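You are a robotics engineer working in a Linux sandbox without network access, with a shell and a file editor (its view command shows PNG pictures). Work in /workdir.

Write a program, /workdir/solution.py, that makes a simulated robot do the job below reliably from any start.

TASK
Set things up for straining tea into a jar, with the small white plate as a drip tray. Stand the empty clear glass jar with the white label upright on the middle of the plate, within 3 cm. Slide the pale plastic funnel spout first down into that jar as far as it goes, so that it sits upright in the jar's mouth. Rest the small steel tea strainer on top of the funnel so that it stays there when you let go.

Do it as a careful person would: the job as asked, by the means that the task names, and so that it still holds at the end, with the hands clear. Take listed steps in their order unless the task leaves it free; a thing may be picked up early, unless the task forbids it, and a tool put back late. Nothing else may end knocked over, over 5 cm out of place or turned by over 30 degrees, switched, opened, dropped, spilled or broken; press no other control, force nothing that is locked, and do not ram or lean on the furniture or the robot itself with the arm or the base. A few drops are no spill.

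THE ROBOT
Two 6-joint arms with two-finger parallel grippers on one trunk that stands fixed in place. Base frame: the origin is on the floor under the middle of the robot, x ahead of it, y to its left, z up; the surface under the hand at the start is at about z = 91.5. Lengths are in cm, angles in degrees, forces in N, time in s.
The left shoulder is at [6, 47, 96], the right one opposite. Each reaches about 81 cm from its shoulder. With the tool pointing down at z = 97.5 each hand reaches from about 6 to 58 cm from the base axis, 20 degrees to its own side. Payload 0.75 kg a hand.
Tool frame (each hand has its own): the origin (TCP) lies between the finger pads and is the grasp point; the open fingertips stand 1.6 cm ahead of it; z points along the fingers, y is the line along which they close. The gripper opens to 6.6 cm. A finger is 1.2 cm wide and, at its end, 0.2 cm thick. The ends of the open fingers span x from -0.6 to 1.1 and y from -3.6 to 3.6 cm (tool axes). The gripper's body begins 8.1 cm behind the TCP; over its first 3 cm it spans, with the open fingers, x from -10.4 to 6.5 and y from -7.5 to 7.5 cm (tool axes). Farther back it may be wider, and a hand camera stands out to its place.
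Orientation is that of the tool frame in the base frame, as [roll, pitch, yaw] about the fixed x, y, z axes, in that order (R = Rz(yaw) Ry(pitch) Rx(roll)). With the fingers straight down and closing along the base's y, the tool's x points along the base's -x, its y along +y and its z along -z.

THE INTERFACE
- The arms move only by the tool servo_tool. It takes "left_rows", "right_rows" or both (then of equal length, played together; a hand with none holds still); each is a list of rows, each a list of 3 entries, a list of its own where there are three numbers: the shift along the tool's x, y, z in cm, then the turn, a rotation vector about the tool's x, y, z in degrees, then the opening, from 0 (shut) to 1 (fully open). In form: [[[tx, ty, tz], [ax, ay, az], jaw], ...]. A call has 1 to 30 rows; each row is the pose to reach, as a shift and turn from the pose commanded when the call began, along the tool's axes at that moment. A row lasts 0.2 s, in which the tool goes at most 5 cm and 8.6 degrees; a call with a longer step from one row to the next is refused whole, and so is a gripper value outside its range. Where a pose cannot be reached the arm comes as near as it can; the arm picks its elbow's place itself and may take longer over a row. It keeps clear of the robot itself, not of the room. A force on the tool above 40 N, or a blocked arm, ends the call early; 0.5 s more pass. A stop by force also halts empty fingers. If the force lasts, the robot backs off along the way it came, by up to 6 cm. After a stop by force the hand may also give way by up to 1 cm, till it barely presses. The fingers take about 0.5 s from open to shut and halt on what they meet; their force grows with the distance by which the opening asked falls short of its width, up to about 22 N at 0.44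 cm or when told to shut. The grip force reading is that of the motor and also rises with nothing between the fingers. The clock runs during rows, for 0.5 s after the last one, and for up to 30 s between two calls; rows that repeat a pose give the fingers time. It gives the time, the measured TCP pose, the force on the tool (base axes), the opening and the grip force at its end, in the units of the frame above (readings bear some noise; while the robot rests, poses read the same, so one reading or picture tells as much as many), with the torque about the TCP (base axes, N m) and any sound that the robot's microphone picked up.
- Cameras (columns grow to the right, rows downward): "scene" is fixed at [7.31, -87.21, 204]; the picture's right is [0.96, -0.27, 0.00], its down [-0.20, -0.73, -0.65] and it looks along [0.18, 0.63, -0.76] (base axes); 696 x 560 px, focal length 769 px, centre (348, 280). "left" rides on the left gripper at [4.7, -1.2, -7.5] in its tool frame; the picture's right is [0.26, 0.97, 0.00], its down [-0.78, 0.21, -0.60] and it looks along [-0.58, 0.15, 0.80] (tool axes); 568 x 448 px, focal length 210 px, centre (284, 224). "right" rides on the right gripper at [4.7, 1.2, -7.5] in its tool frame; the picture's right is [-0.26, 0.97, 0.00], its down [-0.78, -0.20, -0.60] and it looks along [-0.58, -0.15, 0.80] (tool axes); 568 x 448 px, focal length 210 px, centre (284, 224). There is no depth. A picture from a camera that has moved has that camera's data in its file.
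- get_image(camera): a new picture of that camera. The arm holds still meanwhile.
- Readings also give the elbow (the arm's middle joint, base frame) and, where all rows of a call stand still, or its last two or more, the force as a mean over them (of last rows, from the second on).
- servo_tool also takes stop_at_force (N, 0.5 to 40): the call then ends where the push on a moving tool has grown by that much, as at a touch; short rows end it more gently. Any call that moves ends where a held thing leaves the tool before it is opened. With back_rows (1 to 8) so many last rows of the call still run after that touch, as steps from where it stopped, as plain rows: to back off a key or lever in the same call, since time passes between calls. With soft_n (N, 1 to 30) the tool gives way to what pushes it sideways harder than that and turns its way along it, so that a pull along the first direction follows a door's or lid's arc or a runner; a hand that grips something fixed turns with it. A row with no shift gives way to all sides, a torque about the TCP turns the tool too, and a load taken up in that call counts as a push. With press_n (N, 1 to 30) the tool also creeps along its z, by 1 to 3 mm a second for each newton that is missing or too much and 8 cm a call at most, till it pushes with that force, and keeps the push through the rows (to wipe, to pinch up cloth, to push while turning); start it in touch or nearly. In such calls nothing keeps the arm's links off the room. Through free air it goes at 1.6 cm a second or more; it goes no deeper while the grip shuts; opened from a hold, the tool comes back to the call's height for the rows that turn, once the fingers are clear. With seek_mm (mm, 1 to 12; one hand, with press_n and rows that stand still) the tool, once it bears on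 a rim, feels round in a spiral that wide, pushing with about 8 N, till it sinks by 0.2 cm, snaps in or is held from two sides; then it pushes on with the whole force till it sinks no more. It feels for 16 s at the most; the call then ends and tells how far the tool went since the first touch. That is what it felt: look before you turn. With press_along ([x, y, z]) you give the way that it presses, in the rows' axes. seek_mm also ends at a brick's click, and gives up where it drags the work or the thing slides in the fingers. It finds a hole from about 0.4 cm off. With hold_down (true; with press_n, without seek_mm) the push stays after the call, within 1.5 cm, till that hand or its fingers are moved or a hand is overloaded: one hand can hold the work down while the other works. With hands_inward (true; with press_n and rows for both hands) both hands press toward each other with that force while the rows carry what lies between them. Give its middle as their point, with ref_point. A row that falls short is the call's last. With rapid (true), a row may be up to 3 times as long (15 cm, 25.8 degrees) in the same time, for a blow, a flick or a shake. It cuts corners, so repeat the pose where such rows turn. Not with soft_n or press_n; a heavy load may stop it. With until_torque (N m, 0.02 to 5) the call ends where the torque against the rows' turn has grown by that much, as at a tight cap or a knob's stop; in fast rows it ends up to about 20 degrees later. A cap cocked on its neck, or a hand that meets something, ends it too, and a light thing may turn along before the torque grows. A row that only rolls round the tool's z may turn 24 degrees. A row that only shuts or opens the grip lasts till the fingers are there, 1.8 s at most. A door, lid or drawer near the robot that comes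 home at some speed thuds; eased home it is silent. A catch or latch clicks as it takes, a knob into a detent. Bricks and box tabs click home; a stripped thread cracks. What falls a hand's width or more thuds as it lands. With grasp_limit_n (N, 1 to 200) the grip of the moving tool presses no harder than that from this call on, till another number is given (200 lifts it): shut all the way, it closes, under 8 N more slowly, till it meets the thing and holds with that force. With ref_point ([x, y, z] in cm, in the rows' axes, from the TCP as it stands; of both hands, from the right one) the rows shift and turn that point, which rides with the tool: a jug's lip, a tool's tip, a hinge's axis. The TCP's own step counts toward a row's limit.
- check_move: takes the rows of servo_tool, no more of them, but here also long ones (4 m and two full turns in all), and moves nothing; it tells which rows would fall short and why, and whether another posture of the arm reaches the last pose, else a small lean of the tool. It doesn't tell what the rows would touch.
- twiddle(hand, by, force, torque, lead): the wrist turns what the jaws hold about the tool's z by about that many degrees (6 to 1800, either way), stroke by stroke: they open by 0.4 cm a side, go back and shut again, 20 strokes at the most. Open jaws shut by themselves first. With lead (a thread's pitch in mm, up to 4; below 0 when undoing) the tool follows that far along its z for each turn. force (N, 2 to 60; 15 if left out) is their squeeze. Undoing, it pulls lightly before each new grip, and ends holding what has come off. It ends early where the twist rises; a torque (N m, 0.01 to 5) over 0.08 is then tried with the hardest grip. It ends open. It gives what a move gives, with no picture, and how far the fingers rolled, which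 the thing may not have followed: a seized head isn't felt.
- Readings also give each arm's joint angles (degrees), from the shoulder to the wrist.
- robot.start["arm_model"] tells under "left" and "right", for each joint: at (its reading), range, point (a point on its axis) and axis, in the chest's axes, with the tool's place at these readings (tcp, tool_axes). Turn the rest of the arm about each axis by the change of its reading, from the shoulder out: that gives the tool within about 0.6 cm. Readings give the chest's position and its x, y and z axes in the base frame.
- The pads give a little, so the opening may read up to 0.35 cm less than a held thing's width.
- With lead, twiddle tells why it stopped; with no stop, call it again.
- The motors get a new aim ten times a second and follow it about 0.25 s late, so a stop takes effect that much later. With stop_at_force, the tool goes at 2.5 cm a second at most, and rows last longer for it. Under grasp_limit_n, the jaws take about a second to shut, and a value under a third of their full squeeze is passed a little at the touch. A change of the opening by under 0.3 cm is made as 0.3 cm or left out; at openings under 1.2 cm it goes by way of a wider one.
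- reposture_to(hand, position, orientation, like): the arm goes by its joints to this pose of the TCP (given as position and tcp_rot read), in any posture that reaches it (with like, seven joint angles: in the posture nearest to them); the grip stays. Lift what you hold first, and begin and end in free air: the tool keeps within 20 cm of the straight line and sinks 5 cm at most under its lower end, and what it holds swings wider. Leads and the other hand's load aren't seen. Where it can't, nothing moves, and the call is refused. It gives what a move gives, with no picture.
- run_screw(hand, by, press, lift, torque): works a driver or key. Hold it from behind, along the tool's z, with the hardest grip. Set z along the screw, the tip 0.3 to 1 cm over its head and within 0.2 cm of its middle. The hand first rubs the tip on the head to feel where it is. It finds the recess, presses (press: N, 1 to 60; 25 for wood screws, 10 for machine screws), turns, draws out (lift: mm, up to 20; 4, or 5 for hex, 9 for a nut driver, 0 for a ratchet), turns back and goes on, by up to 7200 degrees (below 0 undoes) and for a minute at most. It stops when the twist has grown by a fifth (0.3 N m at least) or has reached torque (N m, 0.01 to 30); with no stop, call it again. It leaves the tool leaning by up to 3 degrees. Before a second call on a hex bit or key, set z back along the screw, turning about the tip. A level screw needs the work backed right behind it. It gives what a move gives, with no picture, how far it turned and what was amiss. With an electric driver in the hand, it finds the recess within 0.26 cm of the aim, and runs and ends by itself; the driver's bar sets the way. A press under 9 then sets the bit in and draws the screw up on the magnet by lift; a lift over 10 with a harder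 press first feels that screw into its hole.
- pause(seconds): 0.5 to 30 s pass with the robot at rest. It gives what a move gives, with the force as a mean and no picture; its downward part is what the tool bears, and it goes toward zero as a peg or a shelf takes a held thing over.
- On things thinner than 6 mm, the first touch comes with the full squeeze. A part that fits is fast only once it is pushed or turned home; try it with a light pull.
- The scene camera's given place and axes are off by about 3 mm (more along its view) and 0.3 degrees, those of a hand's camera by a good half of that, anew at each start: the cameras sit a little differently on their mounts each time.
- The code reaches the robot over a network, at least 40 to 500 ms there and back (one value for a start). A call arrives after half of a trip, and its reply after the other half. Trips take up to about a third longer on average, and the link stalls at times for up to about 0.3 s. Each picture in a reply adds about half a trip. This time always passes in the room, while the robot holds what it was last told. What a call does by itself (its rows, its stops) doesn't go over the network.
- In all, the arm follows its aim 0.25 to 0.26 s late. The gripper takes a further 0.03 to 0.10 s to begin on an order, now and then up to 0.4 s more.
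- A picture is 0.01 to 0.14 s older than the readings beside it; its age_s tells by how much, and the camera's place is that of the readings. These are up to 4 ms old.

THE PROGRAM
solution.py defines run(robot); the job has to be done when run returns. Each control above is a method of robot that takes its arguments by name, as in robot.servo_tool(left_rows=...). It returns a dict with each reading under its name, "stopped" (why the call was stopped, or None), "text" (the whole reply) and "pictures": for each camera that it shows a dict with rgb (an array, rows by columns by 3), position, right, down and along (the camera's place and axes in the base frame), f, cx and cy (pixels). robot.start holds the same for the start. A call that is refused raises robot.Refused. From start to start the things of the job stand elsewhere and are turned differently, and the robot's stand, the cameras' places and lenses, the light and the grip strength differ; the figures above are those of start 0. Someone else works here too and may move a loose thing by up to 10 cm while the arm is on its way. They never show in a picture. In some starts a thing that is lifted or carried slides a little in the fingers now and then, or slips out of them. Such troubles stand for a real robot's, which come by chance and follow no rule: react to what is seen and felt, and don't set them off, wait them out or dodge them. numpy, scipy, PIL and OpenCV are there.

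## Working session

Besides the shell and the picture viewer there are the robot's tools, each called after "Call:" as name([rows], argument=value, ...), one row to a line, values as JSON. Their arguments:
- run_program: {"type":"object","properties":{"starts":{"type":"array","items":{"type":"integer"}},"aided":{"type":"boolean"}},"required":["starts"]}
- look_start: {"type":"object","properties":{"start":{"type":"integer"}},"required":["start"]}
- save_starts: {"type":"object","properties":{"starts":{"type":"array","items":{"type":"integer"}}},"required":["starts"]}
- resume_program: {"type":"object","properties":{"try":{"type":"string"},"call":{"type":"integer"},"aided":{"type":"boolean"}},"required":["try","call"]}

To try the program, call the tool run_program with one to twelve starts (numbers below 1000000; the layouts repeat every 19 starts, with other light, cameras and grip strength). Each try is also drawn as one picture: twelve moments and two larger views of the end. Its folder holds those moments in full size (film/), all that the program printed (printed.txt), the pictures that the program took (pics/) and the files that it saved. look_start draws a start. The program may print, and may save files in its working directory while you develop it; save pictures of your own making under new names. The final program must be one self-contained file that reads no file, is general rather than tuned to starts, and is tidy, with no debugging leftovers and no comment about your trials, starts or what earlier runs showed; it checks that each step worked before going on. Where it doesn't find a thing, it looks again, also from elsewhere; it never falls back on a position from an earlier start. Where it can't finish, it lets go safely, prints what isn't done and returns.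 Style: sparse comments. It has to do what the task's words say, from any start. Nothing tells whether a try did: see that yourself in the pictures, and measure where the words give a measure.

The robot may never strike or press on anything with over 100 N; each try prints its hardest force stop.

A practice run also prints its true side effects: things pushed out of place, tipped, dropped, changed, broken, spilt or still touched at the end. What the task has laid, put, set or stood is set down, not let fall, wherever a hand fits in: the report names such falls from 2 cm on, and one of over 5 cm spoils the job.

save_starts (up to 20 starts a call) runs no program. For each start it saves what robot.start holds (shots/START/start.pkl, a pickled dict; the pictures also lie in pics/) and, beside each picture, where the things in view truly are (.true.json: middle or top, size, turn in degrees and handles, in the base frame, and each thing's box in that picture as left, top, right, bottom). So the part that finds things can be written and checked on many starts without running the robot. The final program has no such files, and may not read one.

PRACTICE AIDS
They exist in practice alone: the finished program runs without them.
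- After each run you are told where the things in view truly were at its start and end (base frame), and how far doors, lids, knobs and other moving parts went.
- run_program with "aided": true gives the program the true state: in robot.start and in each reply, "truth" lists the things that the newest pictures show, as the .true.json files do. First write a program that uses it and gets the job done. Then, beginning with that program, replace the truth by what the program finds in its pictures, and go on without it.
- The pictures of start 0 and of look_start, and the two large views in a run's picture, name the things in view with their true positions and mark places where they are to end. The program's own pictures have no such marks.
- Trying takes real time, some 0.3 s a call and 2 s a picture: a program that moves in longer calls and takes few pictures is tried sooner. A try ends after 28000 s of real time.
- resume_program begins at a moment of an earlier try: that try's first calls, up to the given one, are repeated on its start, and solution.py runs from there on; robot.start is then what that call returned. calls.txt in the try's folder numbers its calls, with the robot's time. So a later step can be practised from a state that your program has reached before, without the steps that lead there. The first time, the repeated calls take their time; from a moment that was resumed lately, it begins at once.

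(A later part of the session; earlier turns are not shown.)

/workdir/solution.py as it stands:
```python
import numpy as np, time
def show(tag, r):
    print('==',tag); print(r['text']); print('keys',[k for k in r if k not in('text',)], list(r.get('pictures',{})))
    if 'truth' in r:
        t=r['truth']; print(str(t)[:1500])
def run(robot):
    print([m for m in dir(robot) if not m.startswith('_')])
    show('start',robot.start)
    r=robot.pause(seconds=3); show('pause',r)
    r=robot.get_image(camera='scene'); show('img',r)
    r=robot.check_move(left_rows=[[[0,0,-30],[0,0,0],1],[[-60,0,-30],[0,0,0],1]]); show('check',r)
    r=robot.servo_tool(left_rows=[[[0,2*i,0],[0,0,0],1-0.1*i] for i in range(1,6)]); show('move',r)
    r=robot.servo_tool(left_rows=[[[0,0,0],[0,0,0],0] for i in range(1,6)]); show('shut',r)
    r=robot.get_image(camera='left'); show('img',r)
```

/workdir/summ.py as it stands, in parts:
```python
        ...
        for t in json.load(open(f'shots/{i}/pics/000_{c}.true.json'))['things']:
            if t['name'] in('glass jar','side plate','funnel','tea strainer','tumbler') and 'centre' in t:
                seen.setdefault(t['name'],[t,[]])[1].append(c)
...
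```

```bash
cd /workdir; ls -R runs | head -40; cut -c1-400 runs/002_start0/printed.txt | grep -v "^\[{" | tail -n +20; cat runs/002_start0/calls.txt | cut -c1-200; python3 -c "import sys; print(sys.version); import os; print([p for p in os.listdir([q for q in sys.path if 'site-packages' in q or 'dist-packages' in q][0])])"
```

```text
runs:
002_start0

runs/002_start0:
calls.txt
film
film.png
pics
printed.txt
solution.py

runs/002_start0/film:
00_0s.png
01_0s.png
02_0s.png
03_4s.png
04_4s.png
05_4s.png
06_4s.png
07_4s.png
08_4s.png
09_8s.png
10_8s.png
11_8s.png

runs/002_start0/pics:
000_left.json
000_left.png
000_right.json
000_right.png
000_scene.json
000_scene.png
002_scene.json
002_scene.png
006_left.json
006_left.png
chest position: [-0.01, -0.01, 96.01]
chest axes: [[1.0, 0.0, 0.0], [0.0, 1.0, 0.0], [0.0, 0.0, 1.0]]
keys ['stopped', 'time', 'left_position', 'left_tcp_rot', 'left_ft_force', 'left_wrist_torque', 'left_opening', 'left_grip_force', 'left_joint angles', 'left_elbow', 'right_position', 'right_tcp_rot', 'right_ft_force', 'right_wrist_torque', 'right_opening', 'right_grip_force', 'right_joint angles', 'right_elbow', 'chest position', 'chest axes', 'truth', 'pictures', 'arm_model'] ['scene', 'right', 
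== pause
time: 3.6
left_position: [25.53, 13.82, 118.92]
left_tcp_rot: [179.5, -0.3, 179.9]
left_ft_force: [4.0, -8.2, 9.4]
left_mean force: [5.03, -8.87, 10.53]
left_wrist_torque: [0.29, 0.13, 0.03]
left_opening: 6.6
left_grip_force: 0.1
left_joint angles: [59.5, 13.5, 0.0, 46.2, 0.0, 120.9, 59.4]
left_elbow: [12.49, 36.01, 123.79]
right_position: [30.02, -46.94, 115.85]
right_tcp_rot: [179.9, -0.4, -179.7]
right_ft_force: [-1.4, -0.4, -2.1]
right_mean force: [-1.14, -1.12, -2.21]
right_wrist_torque: [0.09, -0.3, 0.01]
right_opening: 6.6
right_grip_force: 0.0
right_joint angles: [0.1, -19.3, 0.0, 90.7, 0.1, 109.0, -0.2]
right_elbow: [1.7, -47.0, 126.3]
chest position: [-0.01, -0.01, 96.01]
chest axes: [[1.0, 0.0, 0.0], [0.0, 1.0, 0.0], [0.0, 0.0, 1.0]]
keys ['stopped', 'time', 'left_position', 'left_tcp_rot', 'left_ft_force', 'left_mean force', 'left_wrist_torque', 'left_opening', 'left_grip_force', 'left_joint angles', 'left_elbow', 'right_position', 'right_tcp_rot', 'right_ft_force', 'right_mean force', 'right_wrist_torque', 'right_opening', 'right_grip_force', 'right_joint angles', 'right_elbow', 'chest position', 'chest axes', 'truth', 'pict
== img
taken
keys ['stopped', 'taken', 'truth', 'pictures'] ['scene']
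== check
left hand would fall short: row 1, 2 (row 1: joint 5 at its end (1 is at the shoulder); short by 28.5 cm and 0.0 degrees; no clear posture reaches the last pose from here)
keys ['stopped', 'left hand would fall short', 'truth', 'pictures'] []
== move
time: 5.5
left_position: [25.83, 23.59, 118.8]
left_tcp_rot: [179.1, -0.8, -179.9]
left_ft_force: [9.0, -13.2, 14.2]
left_wrist_torque: [0.34, 0.17, 0.09]
left_opening: 3.3
left_grip_force: 0.1
left_joint angles: [49.7, -4.1, 0.0, 69.7, 0.1, 115.7, 49.8]
left_elbow: [8.4, 44.1, 126.41]
right_position: [30.02, -46.93, 115.85]
right_tcp_rot: [179.9, -0.4, -179.7]
right_ft_force: [-1.3, -0.6, -1.3]
right_wrist_torque: [0.09, -0.27, 0.06]
right_opening: 6.6
right_grip_force: 0.0
right_joint angles: [0.1, -19.3, 0.0, 90.7, 0.1, 109.0, -0.2]
right_elbow: [1.7, -47.0, 126.3]
left joints allow a turn about the tool's z of: [220.0, -120.0]
chest position: [-0.01, -0.01, 96.01]
chest axes: [[1.0, 0.0, 0.0], [0.0, 1.0, 0.0], [0.0, 0.0, 1.0]]
keys ['stopped', 'time', 'left_position', 'left_tcp_rot', 'left_ft_force', 'left_wrist_torque', 'left_opening', 'left_grip_force', 'left_joint angles', 'left_elbow', 'right_position', 'right_tcp_rot', 'right_ft_force', 'right_wrist_torque', 'right_opening', 'right_grip_force', 'right_joint angles', 'right_elbow', "left joints allow a turn about the tool's z of", 'chest position', 'chest axes', 'tr
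== shut
time: 7.4
left_position: [25.84, 23.69, 118.73]
left_tcp_rot: [179.1, -0.8, -179.8]
left_ft_force: [8.6, -11.8, 12.1]
left_mean force: [9.33, -12.56, 13.8]
left_wrist_torque: [0.28, 0.22, 0.04]
left_opening: 0.0
left_grip_force: 17.5
left_joint angles: [49.6, -4.3, 0.0, 70.0, 0.1, 115.5, 49.8]
left_elbow: [8.41, 44.19, 126.4]
right_position: [30.01, -46.93, 115.86]
right_tcp_rot: [179.9, -0.4, -179.7]
right_ft_force: [-0.5, -0.9, -1.3]
right_mean force: [-0.88, -0.91, -1.39]
right_wrist_torque: [0.1, -0.21, 0.04]
right_opening: 6.6
right_grip_force: 0.2
right_joint angles: [0.1, -19.3, 0.0, 90.7, 0.1, 109.0, -0.2]
right_elbow: [1.7, -47.0, 126.3]
left joints allow a turn about the tool's z of: [220.0, -120.0]
chest position: [-0.01, -0.01, 96.01]
chest axes: [[1.0, 0.0, 0.0], [0.0, 1.0, 0.0], [0.0, 0.0, 1.0]]
keys ['stopped', 'time', 'left_position', 'left_tcp_rot', 'left_ft_force', 'left_mean force', 'left_wrist_torque', 'left_opening', 'left_grip_force', 'left_joint angles', 'left_elbow', 'right_position', 'right_tcp_rot', 'right_ft_force', 'right_mean force', 'right_wrist_torque', 'right_opening', 'right_grip_force', 'right_joint angles', 'right_elbow', "left joints allow a turn about the tool's z o
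== img
taken
keys ['stopped', 'taken', 'truth', 'pictures'] ['left']
1 3.6 s pause
2 3.7 s get_image
3 3.9 s check_move
4 5.5 s servo_tool
5 7.4 s servo_tool
6 7.5 s get_image
3.13.15 (main, Aug  5 2026, 12:25:43) [GCC 15.3.0]
['numpy.libs', 'mujoco', 'glfw', 'absl', 'numpy', 'mujoco.libs', 'pyopengl-3.1.10.dist-info', 'scipy', 'scipy-1.16.1.dist-info', 'pillow-12.3.0.dist-info', 'fsspec-2024.12.0.dist-info', 'fsspec', 'numpy-2.3.5.dist-info', 'importlib_resources', 'absl_py-2.2.2.dist-info', 'etils', 'glfw-2.10.0.dist-info', 'OpenGL', 'zipp', 'mujoco-3.10.0.dist-info', '__pycache__', 'PIL', 'pillow.libs', 'etils-1.12.0.dist-info', 'typing_extensions-4.15.0.dist-info', 'typing_extensions.py', 'importlib_resources-6.4.4.dist-info', 'zipp-3.21.0.dist-info', 'scipy.libs']
```

```bash
cd /workdir; cat > pnp.py <<'E'
import pickle, json, numpy as np
from scipy.optimize import least_squares
from scipy.spatial.transform import Rotation as Ro
np.set_printoptions(precision=2,suppress=True)
for i in range(19):
    s=pickle.load(open(f'shots/{i}/start.pkl','rb'))
    for c in ['left']:
        p=s['pictures'][c]
        R=np.array([p['right'],p['down'],p['along']]).T
        T=json.load(open(f'shots/{i}/pics/000_{c}.true.json'))['things']
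        P=[];U=[]
        for t in T:
            if t['name'] in('tomato','lime','apricot','lemon') and 'box' in t:
                b=t['box']; P.append(t['centre']);U.append([(b[0]+b[2])/2,(b[1]+b[3])/2])
        if len(P)<3: continue
        P=np.array(P);U=np.array(U)
        def f(x):
            R2=Ro.from_rotvec(np.radians(x[:3])).as_matrix()@R
            q=(P-p['position']-x[3:])@R2
            return np.r_[(q[:,:2]/q[:,2:]*p['f']+[p['cx'],p['cy']]-U).ravel(),x[3:]*2,x[:3]*0.1]
        r=least_squares(f,np.zeros(6),loss='soft_l1')
        print(i,c,len(P),r.x,np.abs(f(np.zeros(6))[:-6]).mean().round(1),np.abs(r.fun[:-6]).mean().round(1))
E
python3 pnp.py
```

```text
0 left 5 [-0.45  1.18  0.99  0.76  0.1  -0.35] 4.0 0.9
1 left 4 [ 3.89  3.67 -2.83  2.25  0.2  -0.58] 6.0 0.7
2 left 7 [ 3.52 -0.38 -2.36  0.79 -0.05 -1.37] 3.5 1.0
3 left 5 [ 1.4  -0.82 -3.01  1.04  0.09 -0.43] 7.9 0.9
4 left 5 [-2.88  0.84 -0.53  0.59  0.07 -0.48] 7.0 0.9
5 left 3 [-1.65 -1.02  2.46 -0.06 -0.    0.06] 2.5 0.3
7 left 3 [-1.6  -0.93 -2.72  0.24  0.02 -0.13] 8.3 0.5
8 left 5 [ 1.39  1.9  -1.34  1.43  0.15 -0.56] 3.4 1.0
12 left 7 [ 3.99  0.1  -0.15  1.43 -0.04 -1.83] 6.2 1.0
15 left 4 [-0.41 -0.2  -2.85  0.44 -0.03 -0.25] 6.4 1.0
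16 left 5 [ 0.34  0.01 -1.27  0.94  0.08 -0.48] 3.3 0.9
```

View /workdir/runs/002_start0/pics/006_left.png

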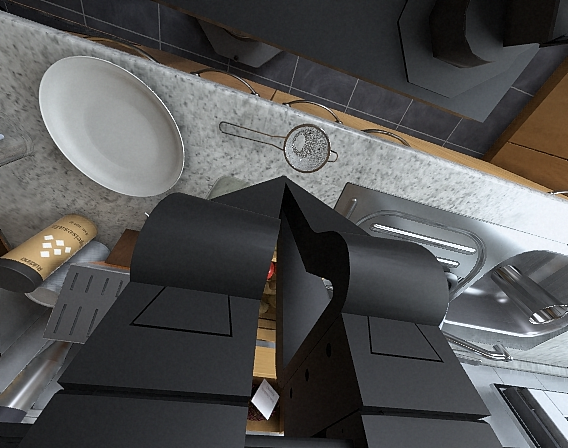

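```bash
mkdir -p /workdir/src && cd /workdir
cat > src/a_geom.py <<'E'
import cv2
import numpy as np
from scipy.optimize import least_squares
from scipy.spatial.transform import Rotation

UP = np.array([0.0, 0.0, 1.0])


def unit(v):
    return np.asarray(v, float) / np.linalg.norm(v)


def turn(vec):
    return Rotation.from_rotvec(vec, degrees=True).as_matrix()


def turn_of(rot):
    return Rotation.from_matrix(rot).as_rotvec(degrees=True)


def heading(deg):
    return np.array([np.cos(np.radians(deg)), np.sin(np.radians(deg)), 0.0])


def bearing(v):
    return np.degrees(np.arctan2(v[1], v[0]))


def wrap(deg, period=360):
    return (deg + period / 2) % period - period / 2


def swing(a, b):
    """Smallest rotation vector that takes direction a to b."""
    axis = np.cross(a, b)
    size = np.linalg.norm(axis)
    return axis / max(size, 1e-9) * np.degrees(np.arctan2(size, np.dot(a, b)))


def pose(place=(0, 0, 0), rot=np.eye(3)):
    out = np.eye(4)
    out[:3, :3], out[:3, 3] = rot, place
    return out


def inverse(frame):
    return pose(-frame[:3, :3].T @ frame[:3, 3], frame[:3, :3].T)


def apply(frame, points):
    return np.asarray(points, float) @ frame[:3, :3].T + frame[:3, 3]


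def shifted(frame, by):
    return pose(frame[:3, 3] + by, frame[:3, :3])


def tool_rot(towards, lean=0.0, spin=0.0):
    """Fingers down, then leaning towards a bearing, then spun about themselves."""
    return turn([0, 0, towards]) @ turn([0, 180 - lean, 0]) @ turn([0, 0, spin])
E
cat > src/b_arm.py <<'E'


class Arm:
    def __init__(self, robot, side):
        self.robot, self.side = robot, side
        model = robot.start["arm_model"][side]
        points = np.array(model["point"])
        self.shoulder = points[1] + robot.start["chest position"]
        self.upper = np.linalg.norm(points[3] - points[1])
        self.fore = np.linalg.norm(points[5] - points[3])
        self.hand = np.linalg.norm(model["tcp"] - points[5])
        self.jaw = 1.0
        self.take(robot.start)

    def take(self, reply):
        rot = Rotation.from_euler("xyz", reply[self.side + "_tcp_rot"], degrees=True)
        self.read = pose(reply[self.side + "_position"], rot.as_matrix())
        self.opening = reply[self.side + "_opening"]
        self.reply = reply

    def wrist_angles(self, tool):
        """Spare reach in cm, and the forearm's roll, the wrist's bend and the hand's roll."""
        to_wrist = tool[:3, 3] - self.hand * tool[:3, 2] - self.shoulder
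        span = np.linalg.norm(to_wrist)
        cosine = (span ** 2 + self.fore ** 2 - self.upper ** 2) / (2 * span * self.fore)
        slope = np.degrees(np.arccos(to_wrist[2] / span) + np.arccos(min(cosine, 1.0)))
        local = (turn([0, 0, bearing(to_wrist)]) @ turn([0, slope, 0])).T @ tool[:3, :3]
        roll = np.degrees(np.arctan2(local[1, 2], local[0, 2]))
        bend = np.degrees(np.arccos(np.clip(local[2, 2], -1, 1)))
        spin = np.degrees(np.arctan2(local[2, 1], -local[2, 0]))
        return self.upper + self.fore - span, roll, bend, spin

    def slack(self, tool):
        """How far a pose is from the nearest limit; below zero it is out of reach."""
        spare, roll, bend, spin = self.wrist_angles(tool)
        return min(spare - 0.8, (124 - bend) / 4, (bend - 18) / 4, (171 - abs(spin)) / 4, (120 - abs(roll)) / 4)

    def between(self, start, goal, speed):
        """Poses along a straight line, turning about the vertical the way that the wrist allows."""
        change = goal[:3, :3] @ start[:3, :3].T
        tip = swing(change.T @ UP, UP)
        yaw = turn_of(change @ turn(tip).T)[2]
        shift = goal[:3, 3] - start[:3, 3]
        best = None
        for angle in (yaw, yaw - np.copysign(360, yaw)):
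            count = int(max(np.linalg.norm(shift) / speed, (abs(angle) + np.linalg.norm(tip)) / min(3 * speed, 7))) + 1
            path = [pose(start[:3, 3] + shift * t, turn(UP * angle * t) @ turn(tip * t) @ start[:3, :3])
                    for t in np.arange(1, count + 1) / count]
            spins = [self.wrist_angles(p)[3] for p in [start] + path]
            jump = np.abs(np.diff(spins)).max()
            if best is None or jump < best[0]:
                best = jump, path
            if jump < 90:
                break
        return best[1]

    def play(self, path, base, **options):
        for first in range(0, len(path), 30):
            part = path[first:first + 30]
            steps = [inverse(base) @ p for p in part]
            rows = [[s[:3, 3].tolist(), turn_of(s[:3, :3]).tolist(), float(self.jaw)] for s in steps]
            self.take(self.robot.servo_tool(**{self.side + "_rows": rows}, **options))
            if self.reply["stopped"]:
                return False
            base = part[-1]
        return True

    def go(self, *goals, speed=3.0, **options):
        path, last = [], self.read
        for goal in goals:
            path += self.between(last, goal, speed)
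            last = goal
        return self.play(path, self.read, **options)

    def grip(self, jaw, **options):
        self.jaw = jaw
        return self.play([self.read] * 3, self.read, **options)
E
cat > build.py <<'E'
import sys
open('/workdir/solution.py','w').write(''.join(open(f'/workdir/src/{p}.py').read() for p in sys.argv[1:]))
E
cat > src/x_rec.py <<'E'


import pickle
class Rec:
    def __init__(self, robot):
        self._r = robot; self.start = robot.start; self.Refused = robot.Refused; self.log = [('start', {}, robot.start)]
    def __getattr__(self, n):
        f = getattr(self._r, n)
        def g(**k):
            r = f(**k); self.log.append((n, k, r)); return r
        return g
    def save(self):
        out = []
        for n, k, r in self.log:
            r = dict(r); r['pictures'] = {c: {a: b for a, b in p.items() if a != 'rgb'} for c, p in r.get('pictures', {}).items()}
            out.append((n, k, r))
        pickle.dump(out, open('log.pkl', 'wb'))
def truth(r, name):
    for t in r['truth']:
        if t['name'] == name and 'centre' in t: return t
def rep(tag, arm, goal=None):
    r = arm.reply; s = arm.side
    e = '' if goal is None else f"err {np.round(arm.read[:3,3]-goal[:3,3],2)} {np.round(turn_of(arm.read[:3,:3]@goal[:3,:3].T),1)} slack {arm.slack(goal):.1f} {np.round(arm.wrist_angles(goal))}"
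    print(tag, s, r['time'], r[s+'_position'], e, 'F', r[s+'_ft_force'], 'open', r[s+'_opening'], r[s+'_grip_force'], 'q', r[s+'_joint angles'], r['stopped'], [ (k,v) for k,v in r.items() if 'sound' in k or 'hear' in k])
E
cat > src/x_collect.py <<'E'
def run(robot):
    robot = Rec(robot)
    L, R = Arm(robot, 'left'), Arm(robot, 'right')
    s = robot.start
    J = np.array(truth(s, 'glass jar')['centre']); F = np.array(truth(s, 'funnel')['centre']); P = np.array(truth(s, 'side plate')['centre']); S = np.array(truth(s, 'tea strainer')['centre'])
    def visit(a, g, tag):
        a.go(g); rep(tag, a, g)
        a.go(g); rep(tag+'2', a, g)
        robot.get_image(camera=a.side)
    def at(a, X, dx, z, lean, spin=0, dyaw=0):
        b = bearing(X - a.shoulder) + dyaw
        p = X - dx * heading(b); p[2] = z
        return pose(p, tool_rot(b, lean, spin))
    visit(R, pose([20, -50, 106], tool_rot(0)), 'park')
    visit(L, at(L, J, 10, 114, 0), 'j1')
    visit(L, at(L, J, 8, 108, 20), 'j2')
    visit(L, at(L, J, 10, 108, 40), 'j3')
    visit(L, at(L, J, 4, 112, 30, 90), 'j4')
    visit(L, at(L, J, 2, 114, 30, 160), 'j5')
    visit(L, at(L, S, 2, 110, 0), 's1')
    visit(L, at(L, S, 2, 103, 0), 's2')
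    visit(L, at(L, P, 15, 112, 30), 'p1')
    visit(L, pose([20, 50, 106], tool_rot(0)), 'park')
    robot.get_image(camera='scene')
    R.go(pose([20, -45, 114], tool_rot(20)))
    visit(R, at(R, F, 10, 114, 0), 'f1')
    visit(R, at(R, F, 8, 112, 36, 90), 'f2')
    visit(R, at(R, F, 8, 112, 36, -90), 'f3')
    visit(R, at(R, F, 14, 108, 45), 'f4')
    robot.get_image(camera='scene')
    robot.save()
E
python3 build.py a_geom b_arm x_rec x_collect
```

```text
(no output)
```

Call:
run_program(starts=[0,13], aided=true)

```text
start 0: the program ran to its end; ended at 63 s after 46 calls; force stops 0; side effects: none; picture: runs/003_start0/film.png
truly, at the start (base frame, cm): glass jar middle [42.1, 18.6, 96.7], turned -9.0 degrees; side plate middle [36.0, 0.0, 92.0], turned -90.0 degrees; funnel middle [41.0, -18.0, 99.0], turned -90.0 degrees; glass jar top [42.1, 18.6, 91.4], turned -9.0 degrees; tea strainer middle [29.4, 23.7, 93.4], turned 95.0 degrees; blender plug middle [51.2, 5.7, 92.7], turned -58.0 degrees; tumbler middle [41.0, -18.0, 95.6], turned -90.0 degrees; scouring sponge middle [48.0, 31.0, 92.4]; tomato middle [55.4, 27.4, 95.4], turned 110.0 degrees; cooling rack middle [62.8, -64.7, 95.7], turned -90.0 degrees; tomato middle [65.7, 14.0, 112.0], turned 61.0 degrees; rye loaf middle [65.0, -64.6, 103.0]; tomato middle [66.0, 20.2, 112.2], turned 9.0 degrees; apricot middle [54.3, 31.6, 94.9], turned -90.0 degrees; lime middle [59.6, 21.2, 96.0], turned -89.0 degrees; enamel pan middle [63.1, -56.7, 94.9], turned 88.0 degrees
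truly, at the end (base frame, cm): glass jar middle [42.1, 18.6, 96.7], turned -9.0 degrees; side plate middle [36.0, 0.0, 92.0], turned -90.0 degrees; funnel middle [41.0, -18.0, 99.0], turned -90.0 degrees; glass jar top [42.1, 18.6, 91.4], turned -9.0 degrees; tea strainer middle [29.4, 23.7, 93.4], turned 95.0 degrees; tumbler middle [41.0, -18.0, 95.6], turned -90.0 degrees; salt lid middle [57.8, -11.2, 104.8], turned -142.0 degrees; salt canister middle [57.8, -11.2, 98.1], turned -142.0 degrees; scouring sponge middle [48.0, 31.0, 92.4]; cutlery drawer middle [46.1, 45.2, 77.5], slid to 0.0 (shut 0.0, open 37.0); icing sugar tub middle [64.5, -9.7, 97.4], turned -120.0 degrees; utensil drawer middle [46.1, -4.5, 77.5], slid to 0.0 (shut 0.0, open 37.0); apricot middle [54.3, 31.6, 94.9], turned -90.0 degrees; flat grater middle [71.0, -19.6, 106.1], turned -114.0 degrees; tomato middle [57.0, 35.8, 95.5], turned 160.0 degrees; blender plug middle [51.2, 5.7, 92.7], turned -58.0 degrees
truly, parts that move: front right ring knob turns from 0 (shut) to 180 (open) degrees: 0 at the start, 0 to 0 on the way, 0 at the end; front left ring knob turns from 0 (shut) to 180 (open) degrees: 0 at the start, 0 to 0 on the way, 0 at the end; rear left ring knob turns from 0 (shut) to 180 (open) degrees: 0 at the start, 0 to 0 on the way, 0 at the end; rear right ring knob turns from 0 (shut) to 180 (open) degrees: 0 at the start, 0 to 0 on the way, 0 at the end; oven heat knob turns from 0 (shut) to 220 (open) degrees: 0 at the start, 0 to 0 on the way, 0 at the end; oven lamp knob turns from 0 (shut) to 60 (open) degrees: 0 at the start, 0 to 0 on the way, 0 at the end; cutlery drawer slides from 0 (shut) to 370 (open) mm: 0 at the start, 0 to 0 on the way, 0 at the end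; utensil drawer slides from 0 (shut) to 370 (open) mm: 0 at the start, 0 to 0 on the way, 0 at the end
96, 25.19, 103.29] err [-0.02  0.08  0.29] [-0.5 -0.4  0.3] slack 10.2 [19.  0. 83. -0.] F [3.5, -3.4, 6.3] open 6.6 0.1 q [44.7, -9.5, 0.0, 105.8, 0.1, 83.1, 0.1] None []
p1 left 31.8 [27.73, 12.87, 111.41] err [-0.2   0.23 -0.59] [1.  0.6 0.2] slack 11.8 [15. -0. 65.  0.] F [-6.0, 10.2, -7.0] open 6.6 0.1 q [57.6, -9.5, 0.0, 95.0, -0.2, 65.7, 0.4] None []
p12 left 32.7 [27.85, 12.55, 112.01] err [-0.08 -0.09  0.01] [ 0.1 -0.1 -0.2] slack 11.8 [15. -0. 65.  0.] F [-6.7, 8.1, -8.1] open 6.6 0.0 q [57.7, -9.5, 0.0, 94.2, -0.2, 65.3, 0.0] None []
park left 36.1 [20.36, 49.52, 105.89] err [ 0.36 -0.48 -0.11] [-1.3 -1.3 -0.3] slack 6.8 [27. -0. 97. 12.] F [2.8, 0.1, 6.3] open 6.6 0.2 q [-12.1, -41.8, 0.0, 125.0, 1.5, 95.8, -12.3] None []
park2 left 36.9 [19.82, 50.05, 105.81] err [-0.18  0.05 -0.19] [-0.3  0.2  0. ] slack 6.8 [27. -0. 97. 12.] F [-4.5, -0.7, -2.3] open 6.6 0.2 q [-12.8, -41.8, 0.0, 125.2, 0.3, 96.9, -12.8] None []
f1 right 41.2 [33.37, -24.45, 113.89] err [ 0.07 -0.07 -0.11] [-0.5  0.2 -0. ] slack 4.6 [  9.  -0. 106.   0.] F [-12.0, -10.1, -13.1] open 6.6 0.1 q [39.6, 1.5, 0.0, 72.9, -0.3, 106.1, -0.1] None []
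f12 right 42.0 [33.36, -24.3, 113.94] err [ 0.06  0.08 -0.06] [-0.5  0.3  0.3] slack 4.6 [  9.  -0. 106.   0.] F [-10.0, -8.5, -11.8] open 6.6 0.0 q [39.8, 1.7, 0.0, 72.6, -0.2, 106.2, -0.2] None []
f2 right 46.6 [35.04, -22.56, 111.69] err [ 0.2   0.54 -0.31] [0.  0.9 0.4] slack 9.9 [19.  0. 58. 90.] F [12.3, 8.2, 7.9] open 6.6 0.1 q [39.7, -17.9, 0.0, 104.8, 0.8, 57.7, 89.7] None []
f22 right 47.5 [34.81, -23.08, 111.98] err [-0.03  0.02 -0.02] [-0.2 -0.1 -0. ] slack 9.9 [19.  0. 58. 90.] F [11.2, 9.2, 8.2] open 6.6 0.1 q [39.9, -19.1, 0.0, 105.6, -0.4, 57.6, 90.3] None []
f3 right 56.1 [34.89, -23.17, 112.0] err [ 0.05 -0.07  0.  ] [-0.2 -0.1 -0.2] slack 9.9 [ 19.   0.  58. -90.] F [11.3, 10.4, 8.6] open 6.6 0.2 q [39.7, -19.2, 0.0, 105.6, -0.4, 57.5, -89.7] None []
f32 right 57.0 [34.88, -23.17, 111.95] err [ 0.04 -0.07 -0.05] [-0.1 -0.2 -0. ] slack 9.9 [ 19.   0.  58. -90.] F [9.7, 10.0, 8.2] open 6.6 0.1 q [39.6, -19.3, 0.0, 105.8, -0.3, 57.4, -90.0] None []
f4 right 61.6 [30.12, -26.9, 108.18] err [-0.1   0.03  0.18] [0.3 0.1 0.2] slack 5.9 [29.  0. 42. -0.] F [10.8, 6.4, 7.1] open 6.6 0.1 q [39.4, -35.8, 0.0, 128.7, 0.9, 42.0, -0.7] None []
f42 right 62.4 [30.15, -26.93, 108.15] err [-0.07  0.    0.15] [ 0.4 -0.2  0.3] slack 5.9 [29.  0. 42. -0.] F [8.2, 5.4, 7.1] open 6.6 0.0 q [39.4, -35.9, 0.0, 129.0, 0.6, 41.5, -0.7] None []

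start 13: the program ran to its end; ended at 68 s after 46 calls; force stops 0; side effects: none; picture: runs/003_start13/film.png
truly, at the start (base frame, cm): glass jar middle [47.1, 19.5, 96.7], turned -91.0 degrees; side plate middle [41.0, 0.0, 92.0], turned -90.0 degrees; funnel middle [46.0, -18.0, 99.0], turned -90.0 degrees; glass jar top [47.1, 19.5, 91.4], turned -91.0 degrees; tea strainer middle [36.0, 26.9, 93.4], turned 76.0 degrees; front left ring knob middle [31.4, -45.2, 81.2], turned to 0.0 degrees (shut 0.0, open 180.0); front right ring knob middle [31.4, -52.4, 81.2], turned to 0.0 degrees (shut 0.0, open 180.0); rear left ring knob middle [31.4, -59.6, 81.2], turned to 0.0 degrees (shut 0.0, open 180.0); tumbler middle [46.0, -18.0, 95.6], turned -90.0 degrees; rear right ring knob middle [31.4, -66.8, 81.2], turned to 0.0 degrees (shut 0.0, open 180.0); blender plug middle [56.2, 5.7, 92.7], turned -58.0 degrees; scouring sponge middle [53.0, 31.0, 92.4]; oven heat knob middle [31.4, -74.0, 81.2], turned to 0.0 degrees (shut 0.0, open 220.0); tomato middle [60.4, 27.4, 95.4], turned 110.0 degrees; cooling rack middle [67.8, -64.7, 95.7], turned -90.0 degrees
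truly, at the end (base frame, cm): glass jar middle [47.1, 19.5, 96.7], turned -91.0 degrees; side plate middle [41.0, 0.0, 92.0], turned -90.0 degrees; funnel middle [46.0, -18.0, 99.0], turned -90.0 degrees; glass jar top [47.1, 19.5, 91.4], turned -91.0 degrees; tea strainer middle [36.0, 26.9, 93.4], turned 76.0 degrees; tumbler middle [46.0, -18.0, 95.6], turned -90.0 degrees; salt lid middle [62.8, -11.2, 104.8], turned -142.0 degrees; salt canister middle [62.8, -11.2, 98.1], turned -142.0 degrees; icing sugar tub middle [69.5, -9.7, 97.4], turned -120.0 degrees; scouring sponge middle [53.0, 31.0, 92.4]; utensil drawer middle [51.1, -4.5, 77.5], slid to 0.0 (shut 0.0, open 37.0); blender plug middle [56.2, 5.7, 92.7], turned -58.0 degrees; flat grater middle [76.0, -19.6, 106.1], turned -114.0 degrees; cutlery drawer middle [51.1, 45.2, 77.5], slid to 0.0 (shut 0.0, open 37.0); slotted turner middle [78.7, -27.3, 108.1], turned -72.0 degrees; apricot middle [59.3, 31.6, 94.9], turned -90.0 degrees
truly, parts that move: front left ring knob turns from 0 (shut) to 180 (open) degrees: 0 at the start, 0 to 0 on the way, 0 at the end; front right ring knob turns from 0 (shut) to 180 (open) degrees: 0 at the start, 0 to 0 on the way, 0 at the end; rear left ring knob turns from 0 (shut) to 180 (open) degrees: 0 at the start, 0 to 0 on the way, 0 at the end; rear right ring knob turns from 0 (shut) to 180 (open) degrees: 0 at the start, 0 to 0 on the way, 0 at the end; oven heat knob turns from 0 (shut) to 220 (open) degrees: 0 at the start, 0 to 0 on the way, 0 at the end; oven lamp knob turns from 0 (shut) to 60 (open) degrees: 0 at the start, 0 to 0 on the way, 0 at the end; cutlery drawer slides from 0 (shut) to 370 (open) mm: 0 at the start, 0 to 0 on the way, 0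 at the end; utensil drawer slides from 0 (shut) to 370 (open) mm: 0 at the start, 0 to 0 on the way, 0 at the end
[34.38, 28.13, 102.97] err [ 0.04  0.12 -0.03] [-0.  -0.2  0.1] slack 10.1 [17. -0. 84. -0.] F [8.0, -5.9, 6.7] open 6.59 0.0 q [33.7, -3.4, 0.0, 99.8, -0.1, 83.4, -0.1] None []
p1 left 34.4 [31.77, 12.52, 111.66] err [-0.27  0.49 -0.34] [1.2 0.1 0.1] slack 11.9 [13. -0. 66. -0.] F [-4.4, 7.3, -5.9] open 6.59 0.1 q [53.6, -4.6, 0.0, 89.4, -0.8, 66.3, 0.2] None []
p12 left 35.3 [31.95, 12.03, 112.27] err [-0.09 -0.    0.27] [-0.2 -0.6  0. ] slack 11.9 [13. -0. 66. -0.] F [-8.2, 11.9, -9.1] open 6.59 0.1 q [53.6, -4.5, 0.0, 88.6, -0.5, 65.5, 0.3] None []
park left 39.2 [20.52, 49.45, 105.74] err [ 0.52 -0.55 -0.26] [-1.4 -0.7 -0.7] slack 6.8 [27. -0. 97. 12.] F [8.4, 1.0, 5.8] open 6.59 0.1 q [-11.6, -41.1, 0.0, 125.0, 1.5, 95.8, -12.2] None []
park2 left 40.1 [19.94, 50.02, 105.68] err [-0.06  0.02 -0.32] [-0.3  0.9  0.1] slack 6.8 [27. -0. 97. 12.] F [6.6, 1.2, 1.0] open 6.59 0.0 q [-12.4, -41.1, 0.0, 125.1, 0.1, 97.0, -12.3] None []
f1 right 44.9 [37.76, -23.79, 113.74] err [-0.14  0.08 -0.26] [-0.7  0.4 -0. ] slack 3.9 [  6.  -0. 108.  -0.] F [-11.6, -9.8, -11.1] open 6.59 0.1 q [36.3, 9.9, 0.0, 62.2, -0.3, 108.6, 0.2] None []
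f12 right 45.8 [37.89, -23.61, 113.8] err [-0.01  0.26 -0.2 ] [-0.3  0.2  0.6] slack 3.9 [  6.  -0. 108.  -0.] F [-7.9, -5.5, -5.9] open 6.59 0.0 q [36.3, 10.2, 0.0, 61.8, -0.2, 108.4, -0.2] None []
f2 right 50.6 [40.01, -22.5, 111.49] err [ 0.49  0.2  -0.51] [-0.2  0.8  0.1] slack 9.7 [17. -0. 57. 90.] F [12.4, 7.4, 5.8] open 6.59 0.1 q [35.5, -10.5, 0.0, 98.1, 0.7, 57.2, 89.3] None []
f22 right 51.6 [39.58, -22.69, 112.01] err [0.06 0.01 0.01] [-0.2 -0.2 -0. ] slack 9.7 [17. -0. 57. 90.] F [12.0, 6.6, 5.7] open 6.59 0.1 q [36.0, -11.7, 0.0, 98.7, -0.3, 57.1, 90.0] None []
f3 right 60.7 [39.38, -22.69, 111.96] err [-0.14  0.01 -0.04] [ 0.   0.1 -0.3] slack 9.7 [ 17.  -0.  57. -90.] F [10.1, 9.2, 6.9] open 6.59 0.0 q [36.2, -11.9, 0.0, 99.0, -0.4, 57.0, -89.3] None []
f32 right 61.6 [39.46, -22.72, 112.0] err [-0.06 -0.02  0.  ] [-0.  -0.1  0.3] slack 9.7 [ 17.  -0.  57. -90.] F [9.3, 9.2, 6.2] open 6.59 0.1 q [35.9, -12.0, 0.0, 99.0, 0.0, 56.9, -90.3] None []
f4 right 66.5 [34.71, -26.21, 108.2] err [0.04 0.01 0.2 ] [ 0.1 -0.2  0.2] slack 5.2 [27.  0. 39. -0.] F [8.9, 7.4, 5.4] open 6.59 0.1 q [35.8, -27.4, 0.0, 123.4, 0.4, 39.0, -0.5] None []
f42 right 67.5 [34.64, -26.21, 108.03] err [-0.03  0.01  0.03] [0.5 0.1 0.1] slack 5.2 [27.  0. 39. -0.] F [8.1, 7.5, 4.9] open 6.59 0.0 q [35.6, -27.6, 0.0, 123.8, 0.9, 38.6, -0.7] None []
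```

```bash
cd /workdir; ls runs/003_start0 runs/003_start0/pics | head -20; cat > mont.py <<'E'
import sys,glob
from PIL import Image, ImageDraw
# mont.py out cols scale files...
out,cols,sc=sys.argv[1],int(sys.argv[2]),float(sys.argv[3]); fs=sys.argv[4:]
ims=[Image.open(f).convert('RGB') for f in fs]
w=int(568*sc);h=int(448*sc)
W=Image.new('RGB',(w*cols,h*((len(ims)+cols-1)//cols)))
for j,im in enumerate(ims):
    im=im.resize((w,h),Image.LANCZOS); ImageDraw.Draw(im).text((3,3),'/'.join(fs[j].split('/')[-3::2]),fill=(255,255,0)); W.paste(im,(w*(j%cols),h*(j//cols)))
W.save(out)
E
python3 mont.py pics/m.png 4 0.88 $(ls runs/003_start0/pics/*.png | tail -n +4)
```

```text
runs/003_start0:
calls.txt
film
film.png
log.pkl
pics
printed.txt
solution.py

runs/003_start0/pics:
000_left.json
000_left.png
000_right.json
000_right.png
000_scene.json
000_scene.png
003_right.json
003_right.png
007_left.json
007_left.png
```

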